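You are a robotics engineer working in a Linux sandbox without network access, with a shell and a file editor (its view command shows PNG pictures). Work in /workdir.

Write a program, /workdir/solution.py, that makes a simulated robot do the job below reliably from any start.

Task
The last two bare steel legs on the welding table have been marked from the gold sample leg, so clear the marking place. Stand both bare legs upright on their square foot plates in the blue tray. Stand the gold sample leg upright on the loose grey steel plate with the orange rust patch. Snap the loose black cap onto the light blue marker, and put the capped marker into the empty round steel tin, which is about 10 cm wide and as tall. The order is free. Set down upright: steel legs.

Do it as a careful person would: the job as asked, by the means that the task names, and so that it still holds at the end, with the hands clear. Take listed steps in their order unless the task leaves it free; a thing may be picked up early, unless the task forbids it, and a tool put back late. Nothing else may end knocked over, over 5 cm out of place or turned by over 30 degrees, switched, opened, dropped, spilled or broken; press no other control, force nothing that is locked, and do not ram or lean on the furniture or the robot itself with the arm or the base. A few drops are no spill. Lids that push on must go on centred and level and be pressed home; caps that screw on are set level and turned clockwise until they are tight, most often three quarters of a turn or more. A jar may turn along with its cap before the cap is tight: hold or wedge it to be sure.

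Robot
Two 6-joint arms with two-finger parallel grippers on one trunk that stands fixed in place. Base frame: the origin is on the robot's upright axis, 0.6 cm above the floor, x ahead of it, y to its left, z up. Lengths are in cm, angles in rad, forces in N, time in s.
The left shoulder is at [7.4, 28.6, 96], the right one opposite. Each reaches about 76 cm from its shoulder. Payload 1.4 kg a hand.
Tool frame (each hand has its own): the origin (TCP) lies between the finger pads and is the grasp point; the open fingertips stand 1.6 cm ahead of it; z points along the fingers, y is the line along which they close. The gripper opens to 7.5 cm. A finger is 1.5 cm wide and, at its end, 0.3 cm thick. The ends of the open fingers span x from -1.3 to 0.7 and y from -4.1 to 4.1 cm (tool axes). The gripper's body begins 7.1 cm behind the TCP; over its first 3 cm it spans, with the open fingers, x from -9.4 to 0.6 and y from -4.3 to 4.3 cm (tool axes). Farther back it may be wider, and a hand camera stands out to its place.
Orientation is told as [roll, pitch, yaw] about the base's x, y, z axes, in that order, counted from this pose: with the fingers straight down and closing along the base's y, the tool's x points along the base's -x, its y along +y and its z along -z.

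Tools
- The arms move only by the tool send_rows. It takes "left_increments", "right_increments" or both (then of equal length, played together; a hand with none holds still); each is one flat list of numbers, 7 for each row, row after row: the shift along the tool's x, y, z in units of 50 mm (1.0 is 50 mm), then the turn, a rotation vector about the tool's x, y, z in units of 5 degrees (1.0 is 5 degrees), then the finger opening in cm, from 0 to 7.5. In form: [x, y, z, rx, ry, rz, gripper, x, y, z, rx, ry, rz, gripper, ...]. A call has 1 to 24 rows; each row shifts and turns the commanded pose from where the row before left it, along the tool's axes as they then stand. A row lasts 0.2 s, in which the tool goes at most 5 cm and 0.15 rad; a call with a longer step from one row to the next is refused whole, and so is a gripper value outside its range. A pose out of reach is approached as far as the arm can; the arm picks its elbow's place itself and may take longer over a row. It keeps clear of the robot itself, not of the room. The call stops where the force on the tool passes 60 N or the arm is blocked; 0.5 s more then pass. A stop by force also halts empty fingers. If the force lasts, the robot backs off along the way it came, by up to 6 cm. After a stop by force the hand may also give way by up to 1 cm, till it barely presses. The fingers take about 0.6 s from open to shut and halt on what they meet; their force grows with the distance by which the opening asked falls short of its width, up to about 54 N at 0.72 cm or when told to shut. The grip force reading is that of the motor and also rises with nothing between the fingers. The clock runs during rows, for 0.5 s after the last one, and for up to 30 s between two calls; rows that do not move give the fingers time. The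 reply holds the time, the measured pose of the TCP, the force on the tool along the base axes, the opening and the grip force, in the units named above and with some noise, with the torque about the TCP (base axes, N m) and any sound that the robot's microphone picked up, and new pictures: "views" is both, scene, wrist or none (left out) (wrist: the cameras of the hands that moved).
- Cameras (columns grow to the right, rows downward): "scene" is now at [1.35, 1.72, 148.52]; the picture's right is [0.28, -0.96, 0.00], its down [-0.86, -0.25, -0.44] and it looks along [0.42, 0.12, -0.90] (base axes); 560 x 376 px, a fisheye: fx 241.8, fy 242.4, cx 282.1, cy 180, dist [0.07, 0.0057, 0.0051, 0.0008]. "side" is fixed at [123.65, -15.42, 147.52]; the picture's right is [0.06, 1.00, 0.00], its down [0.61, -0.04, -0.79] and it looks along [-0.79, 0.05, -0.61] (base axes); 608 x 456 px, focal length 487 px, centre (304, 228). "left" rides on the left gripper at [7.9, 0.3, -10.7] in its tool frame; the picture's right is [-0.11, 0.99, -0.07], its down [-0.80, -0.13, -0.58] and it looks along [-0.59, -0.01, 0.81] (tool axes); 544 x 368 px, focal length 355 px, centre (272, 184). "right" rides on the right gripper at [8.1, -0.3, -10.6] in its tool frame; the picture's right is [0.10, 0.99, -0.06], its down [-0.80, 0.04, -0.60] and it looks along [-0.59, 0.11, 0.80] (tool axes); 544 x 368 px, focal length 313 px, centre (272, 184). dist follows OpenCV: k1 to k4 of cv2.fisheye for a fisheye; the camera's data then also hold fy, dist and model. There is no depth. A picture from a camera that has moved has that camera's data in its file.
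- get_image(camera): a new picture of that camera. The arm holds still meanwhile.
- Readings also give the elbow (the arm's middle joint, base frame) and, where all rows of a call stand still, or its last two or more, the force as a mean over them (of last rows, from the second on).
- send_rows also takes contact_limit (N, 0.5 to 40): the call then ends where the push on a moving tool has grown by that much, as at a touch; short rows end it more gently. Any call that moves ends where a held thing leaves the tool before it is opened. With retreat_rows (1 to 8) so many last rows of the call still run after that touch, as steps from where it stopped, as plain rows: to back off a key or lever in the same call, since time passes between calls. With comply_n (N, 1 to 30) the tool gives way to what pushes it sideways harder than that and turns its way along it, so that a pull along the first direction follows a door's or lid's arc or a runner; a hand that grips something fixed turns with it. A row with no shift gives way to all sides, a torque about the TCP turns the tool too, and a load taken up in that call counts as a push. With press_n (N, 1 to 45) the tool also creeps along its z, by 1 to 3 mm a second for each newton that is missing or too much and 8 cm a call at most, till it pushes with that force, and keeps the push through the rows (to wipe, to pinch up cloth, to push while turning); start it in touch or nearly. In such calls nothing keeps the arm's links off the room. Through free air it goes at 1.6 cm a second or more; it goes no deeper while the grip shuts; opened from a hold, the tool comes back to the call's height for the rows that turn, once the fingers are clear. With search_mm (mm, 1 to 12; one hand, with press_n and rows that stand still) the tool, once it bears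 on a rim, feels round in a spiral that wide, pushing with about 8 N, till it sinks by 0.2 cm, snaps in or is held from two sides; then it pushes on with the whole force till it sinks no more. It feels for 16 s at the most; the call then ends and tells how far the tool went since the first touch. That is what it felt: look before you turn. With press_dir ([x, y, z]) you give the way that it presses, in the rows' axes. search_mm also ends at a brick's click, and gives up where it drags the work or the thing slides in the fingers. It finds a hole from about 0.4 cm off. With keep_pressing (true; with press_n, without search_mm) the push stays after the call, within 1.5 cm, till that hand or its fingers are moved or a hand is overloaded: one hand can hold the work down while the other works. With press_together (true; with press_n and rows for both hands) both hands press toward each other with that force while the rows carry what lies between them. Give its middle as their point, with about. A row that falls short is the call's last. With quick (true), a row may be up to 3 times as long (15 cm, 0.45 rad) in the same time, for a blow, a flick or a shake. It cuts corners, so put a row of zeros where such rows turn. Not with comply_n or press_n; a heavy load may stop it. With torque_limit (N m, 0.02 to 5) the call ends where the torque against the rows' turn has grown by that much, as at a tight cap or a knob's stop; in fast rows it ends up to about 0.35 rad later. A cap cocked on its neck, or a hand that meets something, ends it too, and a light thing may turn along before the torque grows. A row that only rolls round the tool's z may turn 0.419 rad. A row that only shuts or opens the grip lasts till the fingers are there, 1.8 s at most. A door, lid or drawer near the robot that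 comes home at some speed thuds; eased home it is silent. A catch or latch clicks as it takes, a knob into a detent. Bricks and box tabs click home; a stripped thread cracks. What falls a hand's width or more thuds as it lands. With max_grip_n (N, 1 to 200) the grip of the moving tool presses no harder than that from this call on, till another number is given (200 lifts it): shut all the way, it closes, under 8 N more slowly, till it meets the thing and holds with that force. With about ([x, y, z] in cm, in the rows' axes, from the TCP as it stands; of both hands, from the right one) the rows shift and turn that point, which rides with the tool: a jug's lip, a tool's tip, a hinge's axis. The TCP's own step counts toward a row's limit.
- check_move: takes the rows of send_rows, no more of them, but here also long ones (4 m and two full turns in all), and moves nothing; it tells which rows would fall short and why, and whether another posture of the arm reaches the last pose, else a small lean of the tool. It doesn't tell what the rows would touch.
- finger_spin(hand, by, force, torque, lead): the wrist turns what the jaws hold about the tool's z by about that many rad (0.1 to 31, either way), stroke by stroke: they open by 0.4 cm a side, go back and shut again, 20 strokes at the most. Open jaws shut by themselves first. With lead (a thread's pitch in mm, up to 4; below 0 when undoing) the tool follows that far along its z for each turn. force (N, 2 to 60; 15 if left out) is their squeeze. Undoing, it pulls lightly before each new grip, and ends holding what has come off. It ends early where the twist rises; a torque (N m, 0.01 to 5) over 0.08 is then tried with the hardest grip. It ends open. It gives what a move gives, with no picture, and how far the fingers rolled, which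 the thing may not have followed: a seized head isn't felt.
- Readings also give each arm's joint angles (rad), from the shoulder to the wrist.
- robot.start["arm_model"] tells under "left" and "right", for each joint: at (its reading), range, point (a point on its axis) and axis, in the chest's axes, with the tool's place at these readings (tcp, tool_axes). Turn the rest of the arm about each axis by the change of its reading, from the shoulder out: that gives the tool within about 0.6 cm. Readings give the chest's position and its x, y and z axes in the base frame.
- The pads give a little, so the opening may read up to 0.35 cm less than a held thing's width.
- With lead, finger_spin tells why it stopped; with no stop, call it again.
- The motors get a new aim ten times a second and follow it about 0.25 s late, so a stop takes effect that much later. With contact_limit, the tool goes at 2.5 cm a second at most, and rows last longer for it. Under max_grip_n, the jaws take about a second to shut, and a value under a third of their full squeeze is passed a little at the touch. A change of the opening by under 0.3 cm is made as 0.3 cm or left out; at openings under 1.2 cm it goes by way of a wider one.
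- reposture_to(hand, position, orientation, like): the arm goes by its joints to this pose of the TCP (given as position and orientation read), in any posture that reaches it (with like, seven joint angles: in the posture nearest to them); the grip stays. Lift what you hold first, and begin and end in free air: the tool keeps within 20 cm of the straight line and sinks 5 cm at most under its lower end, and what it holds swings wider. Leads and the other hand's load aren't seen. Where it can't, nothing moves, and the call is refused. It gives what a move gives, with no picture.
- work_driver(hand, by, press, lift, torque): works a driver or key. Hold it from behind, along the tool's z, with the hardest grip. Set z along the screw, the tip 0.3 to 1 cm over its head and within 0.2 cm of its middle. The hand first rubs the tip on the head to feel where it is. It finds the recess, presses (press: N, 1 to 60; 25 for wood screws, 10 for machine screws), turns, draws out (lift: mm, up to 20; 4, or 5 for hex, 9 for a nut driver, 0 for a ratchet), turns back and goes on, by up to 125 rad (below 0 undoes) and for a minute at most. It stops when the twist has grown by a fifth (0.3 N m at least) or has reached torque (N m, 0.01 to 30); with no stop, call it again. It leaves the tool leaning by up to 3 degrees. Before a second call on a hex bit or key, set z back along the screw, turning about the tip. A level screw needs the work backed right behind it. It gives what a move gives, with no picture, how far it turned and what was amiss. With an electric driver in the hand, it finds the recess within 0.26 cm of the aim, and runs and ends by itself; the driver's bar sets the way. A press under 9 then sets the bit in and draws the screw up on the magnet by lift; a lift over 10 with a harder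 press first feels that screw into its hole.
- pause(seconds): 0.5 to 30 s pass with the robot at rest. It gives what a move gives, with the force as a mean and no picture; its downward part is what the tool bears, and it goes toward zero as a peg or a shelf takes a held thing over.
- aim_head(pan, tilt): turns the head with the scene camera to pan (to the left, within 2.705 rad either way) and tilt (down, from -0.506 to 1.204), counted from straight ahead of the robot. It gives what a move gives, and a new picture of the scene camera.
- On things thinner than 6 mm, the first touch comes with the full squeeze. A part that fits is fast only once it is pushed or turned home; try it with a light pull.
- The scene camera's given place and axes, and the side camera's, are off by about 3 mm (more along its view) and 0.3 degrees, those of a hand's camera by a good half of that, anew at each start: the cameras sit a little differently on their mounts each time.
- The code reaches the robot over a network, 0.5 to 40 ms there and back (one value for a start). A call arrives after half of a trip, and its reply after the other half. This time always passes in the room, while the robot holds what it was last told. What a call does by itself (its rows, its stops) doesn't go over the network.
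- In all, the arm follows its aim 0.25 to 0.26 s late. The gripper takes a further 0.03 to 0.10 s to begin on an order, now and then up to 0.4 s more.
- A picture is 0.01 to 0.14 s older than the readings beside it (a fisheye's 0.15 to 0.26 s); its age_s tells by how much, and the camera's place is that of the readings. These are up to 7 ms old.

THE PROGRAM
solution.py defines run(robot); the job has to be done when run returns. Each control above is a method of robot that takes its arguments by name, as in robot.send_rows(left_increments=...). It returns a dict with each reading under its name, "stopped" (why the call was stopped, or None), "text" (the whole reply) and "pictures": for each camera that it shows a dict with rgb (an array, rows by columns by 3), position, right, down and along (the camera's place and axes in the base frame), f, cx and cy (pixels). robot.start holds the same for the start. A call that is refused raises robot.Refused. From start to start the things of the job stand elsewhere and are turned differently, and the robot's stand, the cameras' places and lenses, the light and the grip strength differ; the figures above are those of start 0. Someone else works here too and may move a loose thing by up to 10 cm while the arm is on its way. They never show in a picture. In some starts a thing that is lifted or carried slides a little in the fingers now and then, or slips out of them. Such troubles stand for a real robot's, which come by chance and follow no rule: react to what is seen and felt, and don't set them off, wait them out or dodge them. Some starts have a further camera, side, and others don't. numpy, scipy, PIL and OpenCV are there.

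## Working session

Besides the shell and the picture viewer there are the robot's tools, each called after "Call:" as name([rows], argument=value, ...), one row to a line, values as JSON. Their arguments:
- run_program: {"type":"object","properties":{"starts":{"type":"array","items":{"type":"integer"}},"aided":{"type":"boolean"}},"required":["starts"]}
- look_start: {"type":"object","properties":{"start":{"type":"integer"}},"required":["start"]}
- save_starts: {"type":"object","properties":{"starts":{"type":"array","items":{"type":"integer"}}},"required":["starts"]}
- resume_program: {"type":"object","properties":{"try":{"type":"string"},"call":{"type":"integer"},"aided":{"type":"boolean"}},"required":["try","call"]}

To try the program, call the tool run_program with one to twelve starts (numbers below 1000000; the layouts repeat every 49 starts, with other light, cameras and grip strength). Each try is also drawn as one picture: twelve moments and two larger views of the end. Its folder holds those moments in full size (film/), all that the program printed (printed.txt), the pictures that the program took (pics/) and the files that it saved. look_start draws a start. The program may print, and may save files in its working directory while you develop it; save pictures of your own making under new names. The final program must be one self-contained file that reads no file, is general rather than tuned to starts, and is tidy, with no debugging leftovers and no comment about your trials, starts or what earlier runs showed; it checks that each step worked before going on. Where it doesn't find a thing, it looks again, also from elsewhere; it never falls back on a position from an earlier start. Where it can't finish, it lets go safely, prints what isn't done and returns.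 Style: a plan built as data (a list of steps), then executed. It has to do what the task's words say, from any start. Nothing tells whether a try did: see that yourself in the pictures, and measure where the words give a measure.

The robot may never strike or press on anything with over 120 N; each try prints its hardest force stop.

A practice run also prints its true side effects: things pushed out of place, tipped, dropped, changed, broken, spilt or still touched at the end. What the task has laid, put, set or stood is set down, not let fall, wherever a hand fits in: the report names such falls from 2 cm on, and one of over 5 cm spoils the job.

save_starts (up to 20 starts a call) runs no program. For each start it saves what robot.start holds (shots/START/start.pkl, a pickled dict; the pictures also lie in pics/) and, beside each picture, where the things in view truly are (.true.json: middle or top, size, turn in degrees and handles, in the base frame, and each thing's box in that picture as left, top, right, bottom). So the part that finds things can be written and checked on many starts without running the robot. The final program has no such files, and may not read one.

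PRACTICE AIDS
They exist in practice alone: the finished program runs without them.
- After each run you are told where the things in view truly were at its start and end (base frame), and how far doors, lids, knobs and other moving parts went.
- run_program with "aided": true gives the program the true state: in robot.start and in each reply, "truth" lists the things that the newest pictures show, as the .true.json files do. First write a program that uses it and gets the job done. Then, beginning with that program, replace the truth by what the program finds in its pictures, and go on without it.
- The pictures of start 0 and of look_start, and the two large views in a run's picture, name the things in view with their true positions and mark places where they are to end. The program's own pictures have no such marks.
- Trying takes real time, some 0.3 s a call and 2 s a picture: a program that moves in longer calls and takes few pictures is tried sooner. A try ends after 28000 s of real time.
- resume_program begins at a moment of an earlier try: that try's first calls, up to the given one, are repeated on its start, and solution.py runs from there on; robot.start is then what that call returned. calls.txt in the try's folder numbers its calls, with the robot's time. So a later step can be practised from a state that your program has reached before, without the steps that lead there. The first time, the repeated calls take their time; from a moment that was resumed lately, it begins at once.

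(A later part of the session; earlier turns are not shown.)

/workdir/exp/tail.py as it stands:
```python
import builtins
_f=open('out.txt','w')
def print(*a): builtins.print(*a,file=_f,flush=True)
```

```bash
cd /workdir && ls && wc -l src/* && cat build.sh && ls dev runs | head -100
```

```text
__pycache__
build.sh
dev
exp
pics
runs
shots
solution.py
src
src_old
start0
tmp
   16 src/00_head.py
  178 src/10_geometry.py
  198 src/20_space.py
  189 src/25_things.py
  151 src/30_view.py
   59 src/35_estimate.py
  193 src/40_arm.py
  362 src/50_scene.py
  186 src/60_plan.py
  290 src/70_look.py
  111 src/75_joint.py
  129 src/80_job.py
 2062 total
#!/bin/sh
cd /workdir; cat src/*.py > solution.py; [ "$1" = final ] || cat dev/tail.py $@ >> solution.py; python3 -m py_compile solution.py
dev:
c.sh
cal.py
cal2.py
geo.py
load.py
o.sh
replay.py
stat.py
sub.py
t_block.py
t_cap.py
t_cap2.py
t_check.py
t_find.py
t_fric.py
t_fric2.py
t_hfind.py
t_merit.py
t_path.py
t_plan.py
t_stack.py
t_stat.py
t_tin.py
tail.py
truth.py
viz.py
x_chk.py
x_hold.py
x_two.py
zoom.py

runs:
004_start0
005_start3
005_start4
006_start0
006_start1
006_start11
006_start2
006_start27
006_start3
006_start4
006_start5
006_start6
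006_start7
006_start8
006_start9
007_start3
007_start8
008_start3
008_start8
009_start6
009_start7
010_start108
010_start109
010_start110
010_start111
010_start112
010_start113
010_start114
010_start115
010_start116
010_start125
010_start139
010_start141
011_start0
011_start7
012_start3
013_start0
013_start10
013_start11
013_start12
013_start14
013_start2
013_start3
013_start4
013_start5
013_start6
013_start8
013_start9
014_start0
014_start10
014_start12
014_start2
014_start9
015_start0
016_start4
017_start0
017_start10
017_start11
017_start12
017_start13
017_start14
017_start19
017_start2
017_start3
017_start4
017_start5
017_start8
```

```bash
cd /workdir && cat src/00_head.py src/10_geometry.py src/20_space.py src/25_things.py
```

```text
"""Clear the marking place: legs into the tray and onto the plate, capped marker into the tin."""

from contextlib import suppress
from dataclasses import dataclass, replace
from functools import cached_property

import cv2
import numpy as np
from numpy.linalg import inv, norm
from scipy import ndimage
from scipy.spatial import ConvexHull
from scipy.spatial.transform import Rotation

SIDES = ("left", "right")
UP = np.array([0.0, 0.0, 1.0])
FINGERS_DOWN = np.diag([-1.0, 1.0, -1.0])


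# ---------------------------------------------------------------- geometry

def turn(vector):
    """Rotation matrix of a rotation vector."""
    vector = np.array(vector, float)
    return Rotation.from_rotvec(vector.reshape(-1, 3)).as_matrix().reshape(vector.shape + (3,))


def turn_vector(rotation):
    return Rotation.from_matrix(rotation).as_rotvec()


def frame(place, rotation=np.eye(3)):
    """A 4 x 4 pose. Like most functions here, it also takes stacks."""
    pose = np.zeros(np.broadcast_shapes(np.shape(place)[:-1], rotation.shape[:-2]) + (4, 4))
    pose[..., :3, :3], pose[..., :3, 3], pose[..., 3, 3] = rotation, place, 1
    return pose


def flat(x, y, z, yaw):
    x, y, z, yaw = np.broadcast_arrays(x, y, z, yaw)
    return frame(np.stack([x, y, z], -1), turn(yaw[..., None] * UP))


def nudge(twist):
    return frame(twist[..., :3], turn(twist[..., 3:]))


def yaw_of(pose):
    return np.arctan2(pose[..., 1, 0], pose[..., 0, 0])


def shifted(pose, shift):
    """The pose moved along the base axes."""
    return frame(pose[..., :3, 3] + shift, pose[..., :3, :3])


def apply(pose, points):
    """Points (n, 3) carried by one pose or by a stack of poses."""
    return np.asarray(points) @ np.swapaxes(pose[..., :3, :3], -1, -2) + pose[..., None, :3, 3]


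def unit(vectors):
    return vectors / np.maximum(norm(vectors, axis=-1, keepdims=True), 1e-9)


def dot(a, b):
    return (a * b).sum(-1)


def wrap(angle, period=2 * np.pi):
    return (angle + period / 2) % period - period / 2


def apart(a, b):
    """Distance and angle between two poses."""
    return norm(a[:3, 3] - b[:3, 3]), norm(turn_vector(a[:3, :3].T @ b[:3, :3]))


def blend(a, b, part):
    """The pose that lies this part of the way from a to b."""
    vector = turn_vector(a[:3, :3].T @ b[:3, :3])
    return frame(a[:3, 3] + part * (b[:3, 3] - a[:3, 3]), a[:3, :3] @ turn(part * vector))


def straight(a, b, step):
    """Poses after a, up to b, at most step cm (and step / 30 rad) apart."""
    distance, angle = apart(a, b)
    count = int(max(distance, 30 * angle) / step) + 1
    return np.array([blend(a, b, (i + 1) / count) for i in range(count)])


def grid(*axes):
    return np.stack(np.meshgrid(*axes, indexing="ij"), -1).reshape(-1, len(axes))


def span(reach, step):
    return step * np.arange(-round(reach / step), round(reach / step) + 1)


def pinch(margin, least, enough):
    """The cost of a margin: 0 if it is enough, rising to 3 at the least, and infinite below that."""
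    return np.where(margin > least, 3 * np.clip((enough - margin) / (enough - least), 0, 1) ** 2, np.inf)


def hand_pose(place, heading, tilt=0.0, lean=0.0):
    """Fingers down, then tilted toward the heading and leant to its left."""
    turns = np.stack(np.broadcast_arrays(heading, lean, np.negative(tilt)), -1)
    return frame(place, Rotation.from_euler("ZXY", turns).as_matrix() @ FINGERS_DOWN)


def hand_turns(pose):
    """Heading, tilt and lean of a tool pose."""
    heading, lean, tilt = Rotation.from_matrix(pose[..., :3, :3] @ FINGERS_DOWN).as_euler("ZXY").T
    return heading, -tilt, lean


def read_pose(reading, side):
    rotation = Rotation.from_euler("xyz", reading[side + "_orientation"]).as_matrix()
    return frame(reading[side + "_position"], rotation @ FINGERS_DOWN)


class Kinematics:
    """Closed-form kinematics of an arm. Its angles are azimuth, shoulder, elbow,
    wrist pitch, wrist swing and roll; the methods also take stacks."""

    def __init__(self, start, side):
        model = start["arm_model"][side]
        real = norm(model["axis"], axis=1) > 0.5
        axes, points = np.array(model["axis"])[real], np.array(model["point"])[real]
        points = points + start["chest position"]
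        tool = frame(np.add(model["tcp"], start["chest position"]),
                     Rotation.from_matrix(np.transpose(model["tool_axes"])).as_matrix())
        wrist = points[5] + dot(points[4] - points[5], axes[5]) * axes[5]
        self.base = np.array([*points[0, :2], points[1, 2]])
        self.offset = norm(points[1] - self.base)
        self.upper, self.fore = norm(np.diff(points[1:4], axis=0), axis=1)
        self.neck = norm(wrist - points[3])
        self.wrist = apply(inv(tool), [wrist])[0]
        now = self.angles(tool)
        across = np.array([-np.sin(now[0]), np.cos(now[0]), 0])
        own_axes = [UP, across, across, across, np.cross(wrist - points[3], across), tool[:3, 2]]
        travel = (np.array(model["range"]) - np.array(model["at"])[:, None])[real]
        self.limits = np.sort(now[:, None] + np.sign(dot(axes, own_axes))[:, None] * travel)
        self.limits[2, 0] = 0.15

    def angles(self, pose):
        """Angles for a tool pose; out of reach, the elbow's angle is 0."""
        along = pose[..., :3, 2]
        wrist = pose[..., :3, :3] @ self.wrist + pose[..., :3, 3] - self.base
        azimuth = np.arctan2(wrist[..., 1], wrist[..., 0])
        out = unit(wrist * (1, 1, 0))
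        across = np.cross(UP, out)
        neck = unit(along - dot(along, across)[..., None] * across)
        hinge = np.cross(neck, across)
        roll = np.arctan2(-dot(hinge, pose[..., :3, 1]), dot(hinge, pose[..., :3, 0]))
        chord = wrist - self.neck * neck - self.offset * out
        cosine = (dot(chord, chord) - self.upper ** 2 - self.fore ** 2) / (2 * self.upper * self.fore)
        elbow = np.arccos(np.clip(cosine, -1, 1))
        shoulder = (np.arctan2(dot(chord, out), chord[..., 2])
                    - np.arctan2(self.fore * np.sin(elbow), self.upper + self.fore * np.cos(elbow)))
        pitch = wrap(np.arctan2(dot(neck, out), neck[..., 2]) - shoulder - elbow)
        swing = np.arcsin(np.clip(dot(along, across), -1, 1))
        return np.stack([azimuth, shoulder, elbow, pitch, swing, wrap(roll + np.pi)], -1)

    def chain(self, angles):
        """Shoulder, elbow, pitch joint and wrist points, the swing axis and the tool pose."""
        azimuth, shoulder, elbow, pitch, swing, roll = np.moveaxis(np.asarray(angles), -1, 0)[..., None]
        out = np.concatenate([np.cos(azimuth), np.sin(azimuth), 0 * azimuth], -1)
        across = np.cross(UP, out)
        points, slope = [self.base + self.offset * out], 0
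        for length, bend in ((self.upper, shoulder), (self.fore, elbow), (self.neck, pitch)):
            slope = slope + bend
            link = np.sin(slope) * out + np.cos(slope) * UP
            points.append(points[-1] + length * link)
        hinge = np.cross(link, across)
        z = np.cos(swing) * link + np.sin(swing) * across
        x = -np.cos(roll) * hinge - np.sin(roll) * np.cross(z, hinge)
        axes = np.stack([x, np.cross(z, x), z], -1)
        return points, hinge, frame(points[-1] - axes @ self.wrist, axes)

    def pose(self, angles):
        return self.chain(angles)[2]

    def margin(self, angles):
        """How far the tightest joint is from its limit; below 0 the pose can't be had."""
        return np.minimum(angles - self.limits[:, 0], self.limits[:, 1] - angles).min(-1)

    def torques(self, angles, point, force):
        """Joint torques (N cm) that put out a force at a point of the tool."""
        (shoulder, elbow, pitch, wrist), hinge, pose = self.chain(angles)
        place = pose[..., :3, :3] @ point + pose[..., :3, 3]
        across = np.cross(UP, unit(shoulder - self.base))
        joints = ((self.base, UP), (shoulder, across), (elbow, across), (pitch, across),
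                  (wrist, hinge), (wrist, pose[..., :3, 2]))
        return np.stack([dot(axis, np.cross(place - pivot, force)) for pivot, axis in joints], -1)


# ---------------------------------------------------------------- shapes and free space

AMPLE = 6.0


@dataclass
class Solid:
    """A box, with its upright corners rounded; with a wall, a tube open at both ends."""
    pose: np.ndarray
    half: np.ndarray
    corner: float = 0.0
    wall: float = 0.0

    def at(self, pose):
        return Solid(pose @ self.pose, self.half, self.corner, self.wall)

    def distance(self, points):
        beyond = abs((points - self.pose[:3, 3]) @ self.pose[:3, :3]) - self.half
        around = corner_distance(beyond[..., 0] + self.corner, beyond[..., 1] + self.corner) - self.corner
        if self.wall:
            around = abs(around + self.wall / 2) - self.wall / 2
        return corner_distance(around, beyond[..., 2])

    def hides(self, points, eye):
        """Whether the box lies between the eye and each point."""
        origin = (eye - self.pose[:3, 3]) @ self.pose[:3, :3]
        rays = (points - eye) @ self.pose[:3, :3] + 1e-9
        low, high = (0.03 - self.half - origin) / rays, (self.half - 0.03 - origin) / rays
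        enter, leave = np.minimum(low, high).max(-1), np.maximum(low, high).min(-1)
        return (enter < leave) & (enter < 1) & (leave > 0)


@dataclass
class Cluster:
    """Balls (x, y, z, radius) as one solid."""
    balls: np.ndarray

    def distance(self, points):
        return (norm(points[..., None, :] - self.balls[:, :3], axis=-1) - self.balls[:, 3]).min(-1)


def corner_distance(a, b):
    return np.hypot(np.maximum(a, 0), np.maximum(b, 0)) + np.minimum(np.maximum(a, b), 0)


def block(low, high, corner=0.0, wall=0.0):
    return Solid(frame(np.add(low, high) / 2), np.subtract(high, low) / 2, corner, wall)


def beads(a, b, count):
    """A row of balls (x, y, z, radius) from a to b."""
    return np.linspace(a, b, count)


def clearance(balls, solids, floor=-np.inf):
    """Least gap between each set of balls and the solids or the floor, up to AMPLE."""
    centres, radii = balls[..., :3], balls[..., 3]
    middles = centres.mean(1)
    sizes = (norm(centres - middles[:, None], axis=-1) + radii).max(1)
    gaps = np.minimum((centres[..., 2] - radii - floor).min(1), AMPLE)
    for solid in solids:
        near = solid.distance(middles) - sizes < gaps
        gaps[near] = np.minimum(gaps[near], (solid.distance(centres[near]) - radii[near]).min(1))
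    return gaps


def carried(pose, balls):
    centres = apply(pose, balls[:, :3])
    return np.concatenate([centres, np.broadcast_to(balls[:, 3:], centres.shape[:-1] + (1,))], -1)


SHELF = block((-10, -42.5, 77), (16.3, 42.5, 85.8))
TRUNK = [SHELF, block((-7, -3, 85), (-1, 3, 160), 3),
         block((2, 26, 85), (10, 34, 100), 4), block((2, -34, 85), (10, -26, 100), 4)]
FINGER_BALLS = np.array([
    (-0.2, 0.15, 0.85, 0.75), (-0.6, 0.3, -0.7, 1.3), (-0.4, 0.6, -2.6, 1.3), (-2.5, 0.6, -2.8, 1.4),
    (-0.6, 1.5, -5.2, 1.8), (-3.2, 1.5, -5.0, 1.8), (-5.8, 1.5, -5.6, 1.7), (-8.3, 1.5, -6.3, 1.6)])
PALM_BALLS = np.vstack([
    grid((-7.8, -4.4, -1.0), (-2.8, 0, 2.8), [-8.3], [1.9]),
    beads((-4.4, 0, -11, 3.2), (-4.4, 0, -18, 3.3), 3),
    beads((1, 0, -12, 1.0), (6, 0, -12, 1.0), 3), (8.9, 0, -11.9, 2.1)])


def hand_balls(opening):
    finger = FINGER_BALLS + (0, opening / 2, 0, 0)
    return np.vstack([finger, finger * (1, -1, 1, 1), PALM_BALLS])


def link_balls(kinematics, angles):
    """Balls that cover the arm from the shoulder to the wrist's motor."""
    (shoulder, elbow, pitch, wrist), hinge, _ = kinematics.chain(angles)
    centres = [shoulder + part * (elbow - shoulder) for part in (0.1, 0.3, 0.55, 0.8)]
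    centres += [elbow + part * (pitch - elbow) for part in (0, 0.25, 0.5, 0.75, 1)]
    centres = np.stack(centres + [wrist + 6.5 * hinge], -2)
    radii = np.array([4.0, 4.0, 4.0, 4.5, 8.0, 7.5, 6.0, 5.0, 4.6, 4.0])[:, None]
    return np.concatenate([centres, np.broadcast_to(radii, centres.shape[:-1] + (1,))], -1)


def through(stations, to_poses):
    """Tool poses about 2 cm apart along the stations, given in coordinates that to_poses reads."""
    def at(parts):
        return to_poses(np.transpose([np.interp(parts, range(len(stations)), column) for column in stations.T]))

    parts = np.linspace(0, len(stations) - 1, 17)
    steps = np.diff(at(parts), axis=0)
    lengths = np.cumsum([0, *np.maximum(norm(steps[:, :3, 3], axis=1), 20 * norm(steps[:, :3, :3], axis=(1, 2)))])
    return at(np.interp(np.linspace(0, lengths[-1], int(lengths[-1] / 2) + 2), lengths, parts))


@dataclass
class Space:
    """Where one arm, with this opening and load, may go among the solids and over the floor."""
    kinematics: Kinematics
    offsets: np.ndarray
    solids: list
    floor: float
    opening: float
    load: np.ndarray = None

    def margin(self, angles):
        return self.kinematics.margin(angles - self.offsets * (1, 1, 0, 1, 1, 1))

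    def room(self, poses, angles):
        """Clearance of arm, hand and load at each tool pose."""
        parts = [carried(poses, balls) for balls in (hand_balls(self.opening), self.load) if balls is not None]
        shoulder, elbow = (point[:, None] for point in self.kinematics.chain(angles)[0][:2])
        hand = np.concatenate(parts, 1)
        offsets, upper = hand[..., :3] - shoulder, elbow - shoulder
        along = np.clip(dot(offsets, upper) / dot(upper, upper), 0, 1)[..., None]
        own = (norm(offsets - along * upper, axis=-1) - hand[..., 3] - 3.5).min(1)
        parts.append(link_balls(self.kinematics, angles)[:, 3:])
        return np.min([own] + [clearance(balls, self.solids, self.floor) for balls in parts], 0)

    def strain(self, ways):
        """How awkward each row of tool poses is: 0 at best, infinite where it can't be had."""
        strain = np.zeros(len(ways))
        for poses in np.swapaxes(ways, 0, 1):
            able = np.isfinite(strain)
            strain[able] = np.maximum(strain[able], pinch(self.margin(self.kinematics.angles(poses[able])), 0.05, 0.4))
        able = np.isfinite(strain)
        room = [self.room(poses, self.kinematics.angles(poses)) for poses in np.swapaxes(ways[able], 0, 1)]
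        strain[able] += pinch(np.min(room, 0), 0.3, 3.5)
        return strain

    def polar(self, pose):
        """The wrist's reach and azimuth, and the tool's height and turns."""
        x, y, _ = apply(pose, [self.kinematics.wrist])[0] - self.kinematics.base
        heading, tilt, lean = hand_turns(pose)
        azimuth = np.arctan2(y, x)
        return np.array([np.hypot(x, y), azimuth, pose[2, 3], wrap(heading - azimuth), tilt, lean])

    def from_polar(self, states):
        reach, azimuth, z, heading, tilt, lean = states.T
        x, y, _ = self.kinematics.base
        poses = hand_pose(np.c_[x + reach * np.cos(azimuth), y + reach * np.sin(azimuth), z],
                          heading + azimuth, tilt, lean)
        return shifted(poses, poses[:, :3, :3] @ self.kinematics.wrist * (-1, -1, 0))

    def ways(self, start, goal, level, tries=300):
        """Ways with ever wider detours, round the arm's axis or by its joints. Level ones keep the tilt."""
        styles = [(self.polar, self.from_polar, (8, 0.25, 3, 0.6, 0, 0))] if level else [
            (self.polar, self.from_polar, (8, 0.25, 9, 0.5, 0.4, 0.1)),
            (self.kinematics.angles, self.kinematics.pose, (0.25, 0.25, -0.3, 0.3, 0.3, 0.4))]
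        chance = np.random.default_rng(0)
        detours = chance.normal(size=(tries, 3, 6)) * 0.6 + chance.normal(size=(tries, 1, 6)) * 0.8
        detours[..., 2] = abs(detours[..., 2])
        for detour in detours * np.linspace(0, 1.6, tries)[:, None, None]:
            for to_state, to_poses, spread in styles:
                a, b = to_state(start), to_state(goal)
                yield through(np.vstack([a, a + np.outer((0.12, 0.5, 0.88), b - a) + detour * spread, b]), to_poses)

    def route(self, start, goal, gap, level=False):
        """A short way that keeps this gap, as tool poses, or None."""
        ends = np.array([start, goal])
        slack = min(0.03, self.margin(self.kinematics.angles(ends)).min() - 0.02)
        first, last = self.room(ends, self.kinematics.angles(ends))
        for poses in self.ways(start, goal, level) if last > -0.7 else ():
            angles = self.kinematics.angles(poses)
            if self.margin(angles).min() < slack or abs(np.diff(angles, axis=0)).max() > 0.35:
                continue
            growth = 0.07 * gap * np.arange(len(poses))
            needed = np.minimum(gap, np.minimum(first + growth, last + growth[::-1]) - 0.4)
            if (self.room(poses, angles) >= needed).all():
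                return poses
        return None

    def lowered(self, poses, heights, gap):
        """The way sunk toward these heights wherever that leaves the gap; its end stays."""
        drops, free = np.zeros(len(poses)), np.arange(len(poses)) < len(poses) - 1
        for drop in np.arange(0.5, 6, 0.5):
            sunk = shifted(poses, -drop * UP)
            angles = self.kinematics.angles(sunk)
            free &= (sunk[:, 2, 3] > heights) & (self.margin(angles) > 0.03) & (self.room(sunk, angles) > gap)
            drops += 0.5 * free
        steps = abs(np.subtract.outer(range(len(poses)), range(len(poses))))
        return shifted(poses, np.outer(-(drops + 1.5 * steps).min(1), UP))


# ---------------------------------------------------------------- the things of the job
# An upright thing's origin is the middle of its underside. A leg's post stands on its
# (-x, -y) corner. Marker and cap have theirs mid-axis, with x toward the tip or the mouth.

def pieces(*chains, length=1.6):
    """The polylines cut into pieces (n, 2, 3) of about this length."""
    found = []
    for chain in chains:
        for a, b in zip(chain, chain[1:]):
            points = np.linspace(a, b, max(1, round(norm(np.subtract(b, a)) / length)) + 1)
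            found += zip(points, points[1:])
    return np.array(found)


def rectangle(x, y, z, corner):
    return [[(sign * x, corner - y, z), (sign * x, y - corner, z)] for sign in (-1, 1)] + \
           [[(corner - x, sign * y, z), (x - corner, sign * y, z)] for sign in (-1, 1)]


def unhidden(edges, solids, eye):
    middles = edges.mean(1)
    return edges[~np.any([solid.hides(middles, eye) for solid in solids], 0)]


POST = np.array([-4.0, -4.0, 0.0])
LEG_HEIGHT = 17.8
POST_MARKS = LEG_HEIGHT - 0.8 * np.arange(5)  # short pieces at the top, which is all that a level hand sees
LEG_SOLIDS = [block((-4.8, -4.8, 0), (-3.2, -3.2, LEG_HEIGHT)), block((-4.8, -4.8, 0), (4.8, -3.2, 1.8)),
              block((-4.8, -4.8, 0), (-3.2, 4.8, 1.8)), block((-4.8, -4.8, 0), (4.2, 4.2, 0.2))]
LEG_HALF_EDGES = pieces(
    [*grid([-3.2], [-4.8], POST_MARKS), (-3.2, -4.8, 1.8), (4.8, -4.8, 1.8), (4.8, -3.2, 1.8), (-3.2, -3.2, 1.8)],
    [(-4.8, -4.8, 17.8), (-3.2, -4.8, 17.8), (-3.2, -3.2, 17.8)],
    [(-4.8, -4.8, 0.1), (4.8, -4.8, 0.1), (4.8, -4.8, 1.8)],
    [(-3.2, -3.2, 0.2), (4.8, -3.2, 0.2), (4.8, -3.2, 1.8)], [(4.2, -3.2, 0.1), (4.2, 4.2, 0.1)])
LEG_EDGES = np.vstack([LEG_HALF_EDGES, LEG_HALF_EDGES[..., [1, 0, 2]], pieces(
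    [*grid([-4.8], [-4.8], POST_MARKS), (-4.8, -4.8, 0)], [*grid([-3.2], [-3.2], POST_MARKS), (-3.2, -3.2, 1.8)])])
TRAY_FLOOR = 0.3
TRAY_SOLIDS = [block((-15, -12, 0), (15, -11.7, 4)), block((-15, 11.7, 0), (15, 12, 4)),
               block((-15, -12, 0), (-14.7, 12, 4)), block((14.7, -12, 0), (15, 12, 4)),
               block((-15, -12, 0), (15, 12, TRAY_FLOOR))]
TRAY_EDGES = pieces(*rectangle(14.95, 11.95, 4, 1.5), *rectangle(15, 12, 0, 1.5), length=3)
PLATE_TOP = 0.5
PLATE_SOLIDS = [block((-7.5, -5.5, 0), (7.5, 5.5, PLATE_TOP))]
PLATE_EDGES = pieces(*rectangle(7.5, 5.5, PLATE_TOP, 0.2), length=2)
TIN_RADIUS, TIN_HEIGHT, TIN_FLOOR = 5.0, 10.0, 0.7
TIN_SOLIDS = [block((-5, -5, 0), (5, 5, TIN_HEIGHT), TIN_RADIUS, 0.4), block((-5, -5, 0), (5, 5, TIN_FLOOR), TIN_RADIUS)]
MARKER_HALF, MARKER_RADIUS, SHOULDER = 6.3, 0.65, 3.2
CAP_HALF, CAP_RADIUS = 2.3, 0.75


def tin_outline(eye):
    facing = np.arctan2(eye[1], eye[0])
    limb = np.arccos(min(1, TIN_RADIUS / max(norm(eye[:2]), 0.1)))

    def arc(half_angle, count, z):
        angles = facing + np.linspace(-half_angle, half_angle, count + 1)
        return np.c_[TIN_RADIUS * np.cos(angles), TIN_RADIUS * np.sin(angles), 0 * angles + z]

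    chains = [arc(np.pi, 22, TIN_HEIGHT)]
    if limb > 0.5:
        chains += [arc(limb, 9, 0), *zip(arc(limb, 1, 0), arc(limb, 1, TIN_HEIGHT))]
    return pieces(*chains)


def turned_outline(profile, eye, ends):
    """Silhouette of a profile of (x, radius) round the x axis, run so that its inside
    lies on one hand throughout; ends tells which of the two ends to draw."""
    toward = unit(eye * (0, 1, 1))
    beside = np.cross(toward, (1, 0, 0))
    chains = [[(x, 0, 0) + radius * beside for x, radius in profile],
              [(x, 0, 0) - radius * beside for x, radius in profile[::-1]]]
    for sign in ends:
        x, radius = profile[0 if sign < 0 else -1]
        bulge = -toward if sign * (eye[0] - x) > 0 else toward
        chains.append([(x, 0, 0) + radius * (np.cos(a) * sign * beside + np.sin(a) * bulge)
                       for a in np.linspace(0.5, np.pi - 0.5, 4)])
    return pieces(*chains, length=0.8)


BARREL = [(-MARKER_HALF, 0.55), (-6.0, MARKER_RADIUS), (SHOULDER, MARKER_RADIUS)]
NOSE = [(SHOULDER + 0.2, 0.5), (4.6, 0.5), (5.7, 0.2), (MARKER_HALF, 0.12)]
CAP_PROFILE = np.array([(-CAP_HALF, 0.6), (-1.2, CAP_RADIUS), (CAP_HALF, CAP_RADIUS)])
SEATED = SHOULDER + CAP_HALF
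CAPPED_END = SEATED + CAP_HALF


def ring(x, y, z, count=12):
    angles = np.arange(count) * 2 * np.pi / count
    return np.c_[x * np.cos(angles), y * np.sin(angles), np.full(count, z)]


def rod(start, end, radius):
    return [block((start, -radius, -radius), (end, radius, radius))]


@dataclass(frozen=True, eq=False)
class Grip:
    """How a thing is handled: tool poses in its frame with the cost of each, and balls that cover it."""
    grasps: np.ndarray
    costs: np.ndarray
    opening: float
    balls: np.ndarray
    weight: float = 0.0
    balance: tuple = (0, 0, 0)


def leg_grip():
    """By the post: square to a face, or at full stretch also askew or with the fingertips."""
    plain = grid(range(4), np.arange(-0.3, 1.55, 0.15), (13.8, 15.6), [0], [0])
    stretched = [grid(range(4), [tilt], [15.6], (0, -0.2, 0.2, -0.55, 0.55), [short])
                 for tilt, short in ((1.4, 0.6), (1.58, 0.6), (1.58, 1.0), (1.58, 1.4))]
    face, tilt, height, skew, short = np.vstack([plain, *stretched]).T
    grasps = hand_pose(POST + np.outer(height, UP), face * np.pi / 2 + skew, tilt) @ frame(np.outer(-short, UP))
    balls = np.vstack([grid(span(4, 2), span(4, 2), [1], [1]), beads((-4, -4, 3, 1.1), (-4, -4, 16.8, 1.1), 8)])
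    return Grip(grasps, 0.7 * abs(tilt - 0.3) + 0.6 * (height > 14) + 6 * short + 12 * abs(skew),
                7.0, balls, 7.5, (-2.4, -2.4, 4.5))


ROUGH = 2.0  # the least cost of a grasp that leaves the thing's pose in doubt


def fingertip_drop(tilt):
    """How far the fingertips reach below the TCP."""
    return 1.55 * np.cos(tilt) + 0.75 * abs(np.sin(tilt))


def rod_grip(start, end, radius, places):
    """From both sides at one of these places, with the fingertips on the table; in a tight spot askew or leaning."""
    plain = grid(places, (0, np.pi), np.arange(-0.2, 0.75, 0.15), [0], [0], [0])
    rough = grid(places, (0, np.pi), (-0.1, 0.25, 0.6), span(0.5, 0.5), span(0.17, 0.17), [ROUGH])
    x, heading, tilt, skew, lean, extra = np.vstack([plain, rough]).T
    behind = (fingertip_drop(tilt) - radius) / np.cos(tilt)
    grasps = hand_pose(np.outer(x, (1, 0, 0)), heading + skew, tilt, lean) @ frame(np.outer(-behind, UP))
    balls = beads((start + radius, 0, 0, radius), (end - radius, 0, 0, radius), round(end - start))
    return Grip(grasps, abs(tilt - 0.5) + extra + abs(skew) + 5 * abs(lean), 4.0, balls)


@dataclass(frozen=True, eq=False)
class Cue:
    """The tint weighs brightness, redness and blueness so that the marked points score
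    about 1 more than this part of the plain ones."""
    tint: tuple
    marked: np.ndarray
    plain: np.ndarray
    part: float = 0.6


@dataclass(frozen=True, eq=False)
class Kind:
    """Shape and looks; the plain points of the first cue lie on the table."""
    outline: object
    solids: list
    cues: tuple
    core: float
    rest: float = 0.0
    period: float = 2 * np.pi
    grip: Grip = None
    floor: float = 0.0


ON_FOOT, ON_POST = grid((-1.5, 0.8, 3), (-1.5, 0.8, 3), [0.2]), POST + grid([0], [0], range(3, 18, 2))
ON_BARREL, ON_PLATE = grid(np.linspace(-5.5, 2.5, 9), [0], [0]), grid((-6.3, -5, 5, 6.3), (-4.4, 4.4), [PLATE_TOP])
BARE_LEG = Kind(lambda eye: unhidden(LEG_EDGES, LEG_SOLIDS[:3], eye), LEG_SOLIDS,
                (Cue((-1.5, -9, 2), ON_FOOT, ring(8, 8, 0)), Cue((0, 7, -3), ON_POST, ON_FOOT)), 4, grip=leg_grip())
GOLD_LEG = replace(BARE_LEG, cues=(Cue((0, -2, -5), ON_FOOT, ring(8, 8, 0)),
                                   Cue((0, -2, -5), ON_POST, ring(4, 4, 11) + POST)))
TRAY = Kind(lambda eye: unhidden(TRAY_EDGES, TRAY_SOLIDS, eye), TRAY_SOLIDS,
            (Cue((0, -4, 4), grid(span(12, 6), (-9, -3, 3, 9), [2]), ring(22, 19, 2)),), 11, period=np.pi, floor=TRAY_FLOOR)
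PLATE = Kind(lambda eye: PLATE_EDGES, PLATE_SOLIDS,
             (Cue((0, -15, 0), ON_PLATE, ring(11, 9, 0)), Cue((0, 3, -0.3), ring(1.5, 1, PLATE_TOP, 6), ON_PLATE)),
             5, period=np.pi, floor=PLATE_TOP)
TIN = Kind(tin_outline, TIN_SOLIDS,
           (Cue((-1.1, 0, 0), np.vstack([ring(3.8, 3.8, z, 8) for z in (1, 9.5)]), ring(9, 9, 5)),), 5, period=0.1)
MARKER = Kind(lambda eye: np.vstack([turned_outline(BARREL, eye, (-1, 1)), turned_outline(NOSE, eye, ())]),
              rod(-MARKER_HALF, MARKER_HALF, MARKER_RADIUS),
              (Cue((0.6, -4.5, 4.5), ON_BARREL, ring(7, 2.4, 0) - (1.5, 0, 0), 0.85),
               Cue((-1, 0, 0), grid((3.8, 4.2, 4.6), [0], [0]), ON_BARREL)), 1, MARKER_RADIUS,
              grip=rod_grip(-MARKER_HALF, MARKER_HALF, MARKER_RADIUS, (-4.5, -1)))
CAPPED_MARKER = replace(
    MARKER, solids=rod(-MARKER_HALF, CAPPED_END, CAP_RADIUS), rest=0.72,
    grip=rod_grip(-MARKER_HALF, CAPPED_END, 0.72, (-4.5, -1, SEATED + 0.9)),
    outline=lambda eye: np.vstack([turned_outline(BARREL, eye, (-1, 1)),
                                   turned_outline(CAP_PROFILE[::-1] * (-1, 1) + (SEATED, 0), eye, (1,))]))
CAP = Kind(lambda eye: turned_outline(CAP_PROFILE, eye, (-1, 1)), rod(-CAP_HALF, CAP_HALF, CAP_RADIUS),
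           (Cue((-1, 0, 0), grid(span(1.8, 0.6), [0], [0]), ring(4, 2.4, 0)),
            Cue((-2, 0, 0), grid(span(1.8, 0.6), [0], [0]), ring(3.6, 2, 0, 24), 0.97)), 0.7, CAP_RADIUS, np.pi,
           rod_grip(-CAP_HALF, CAP_HALF, CAP_RADIUS, [-0.9]))
```

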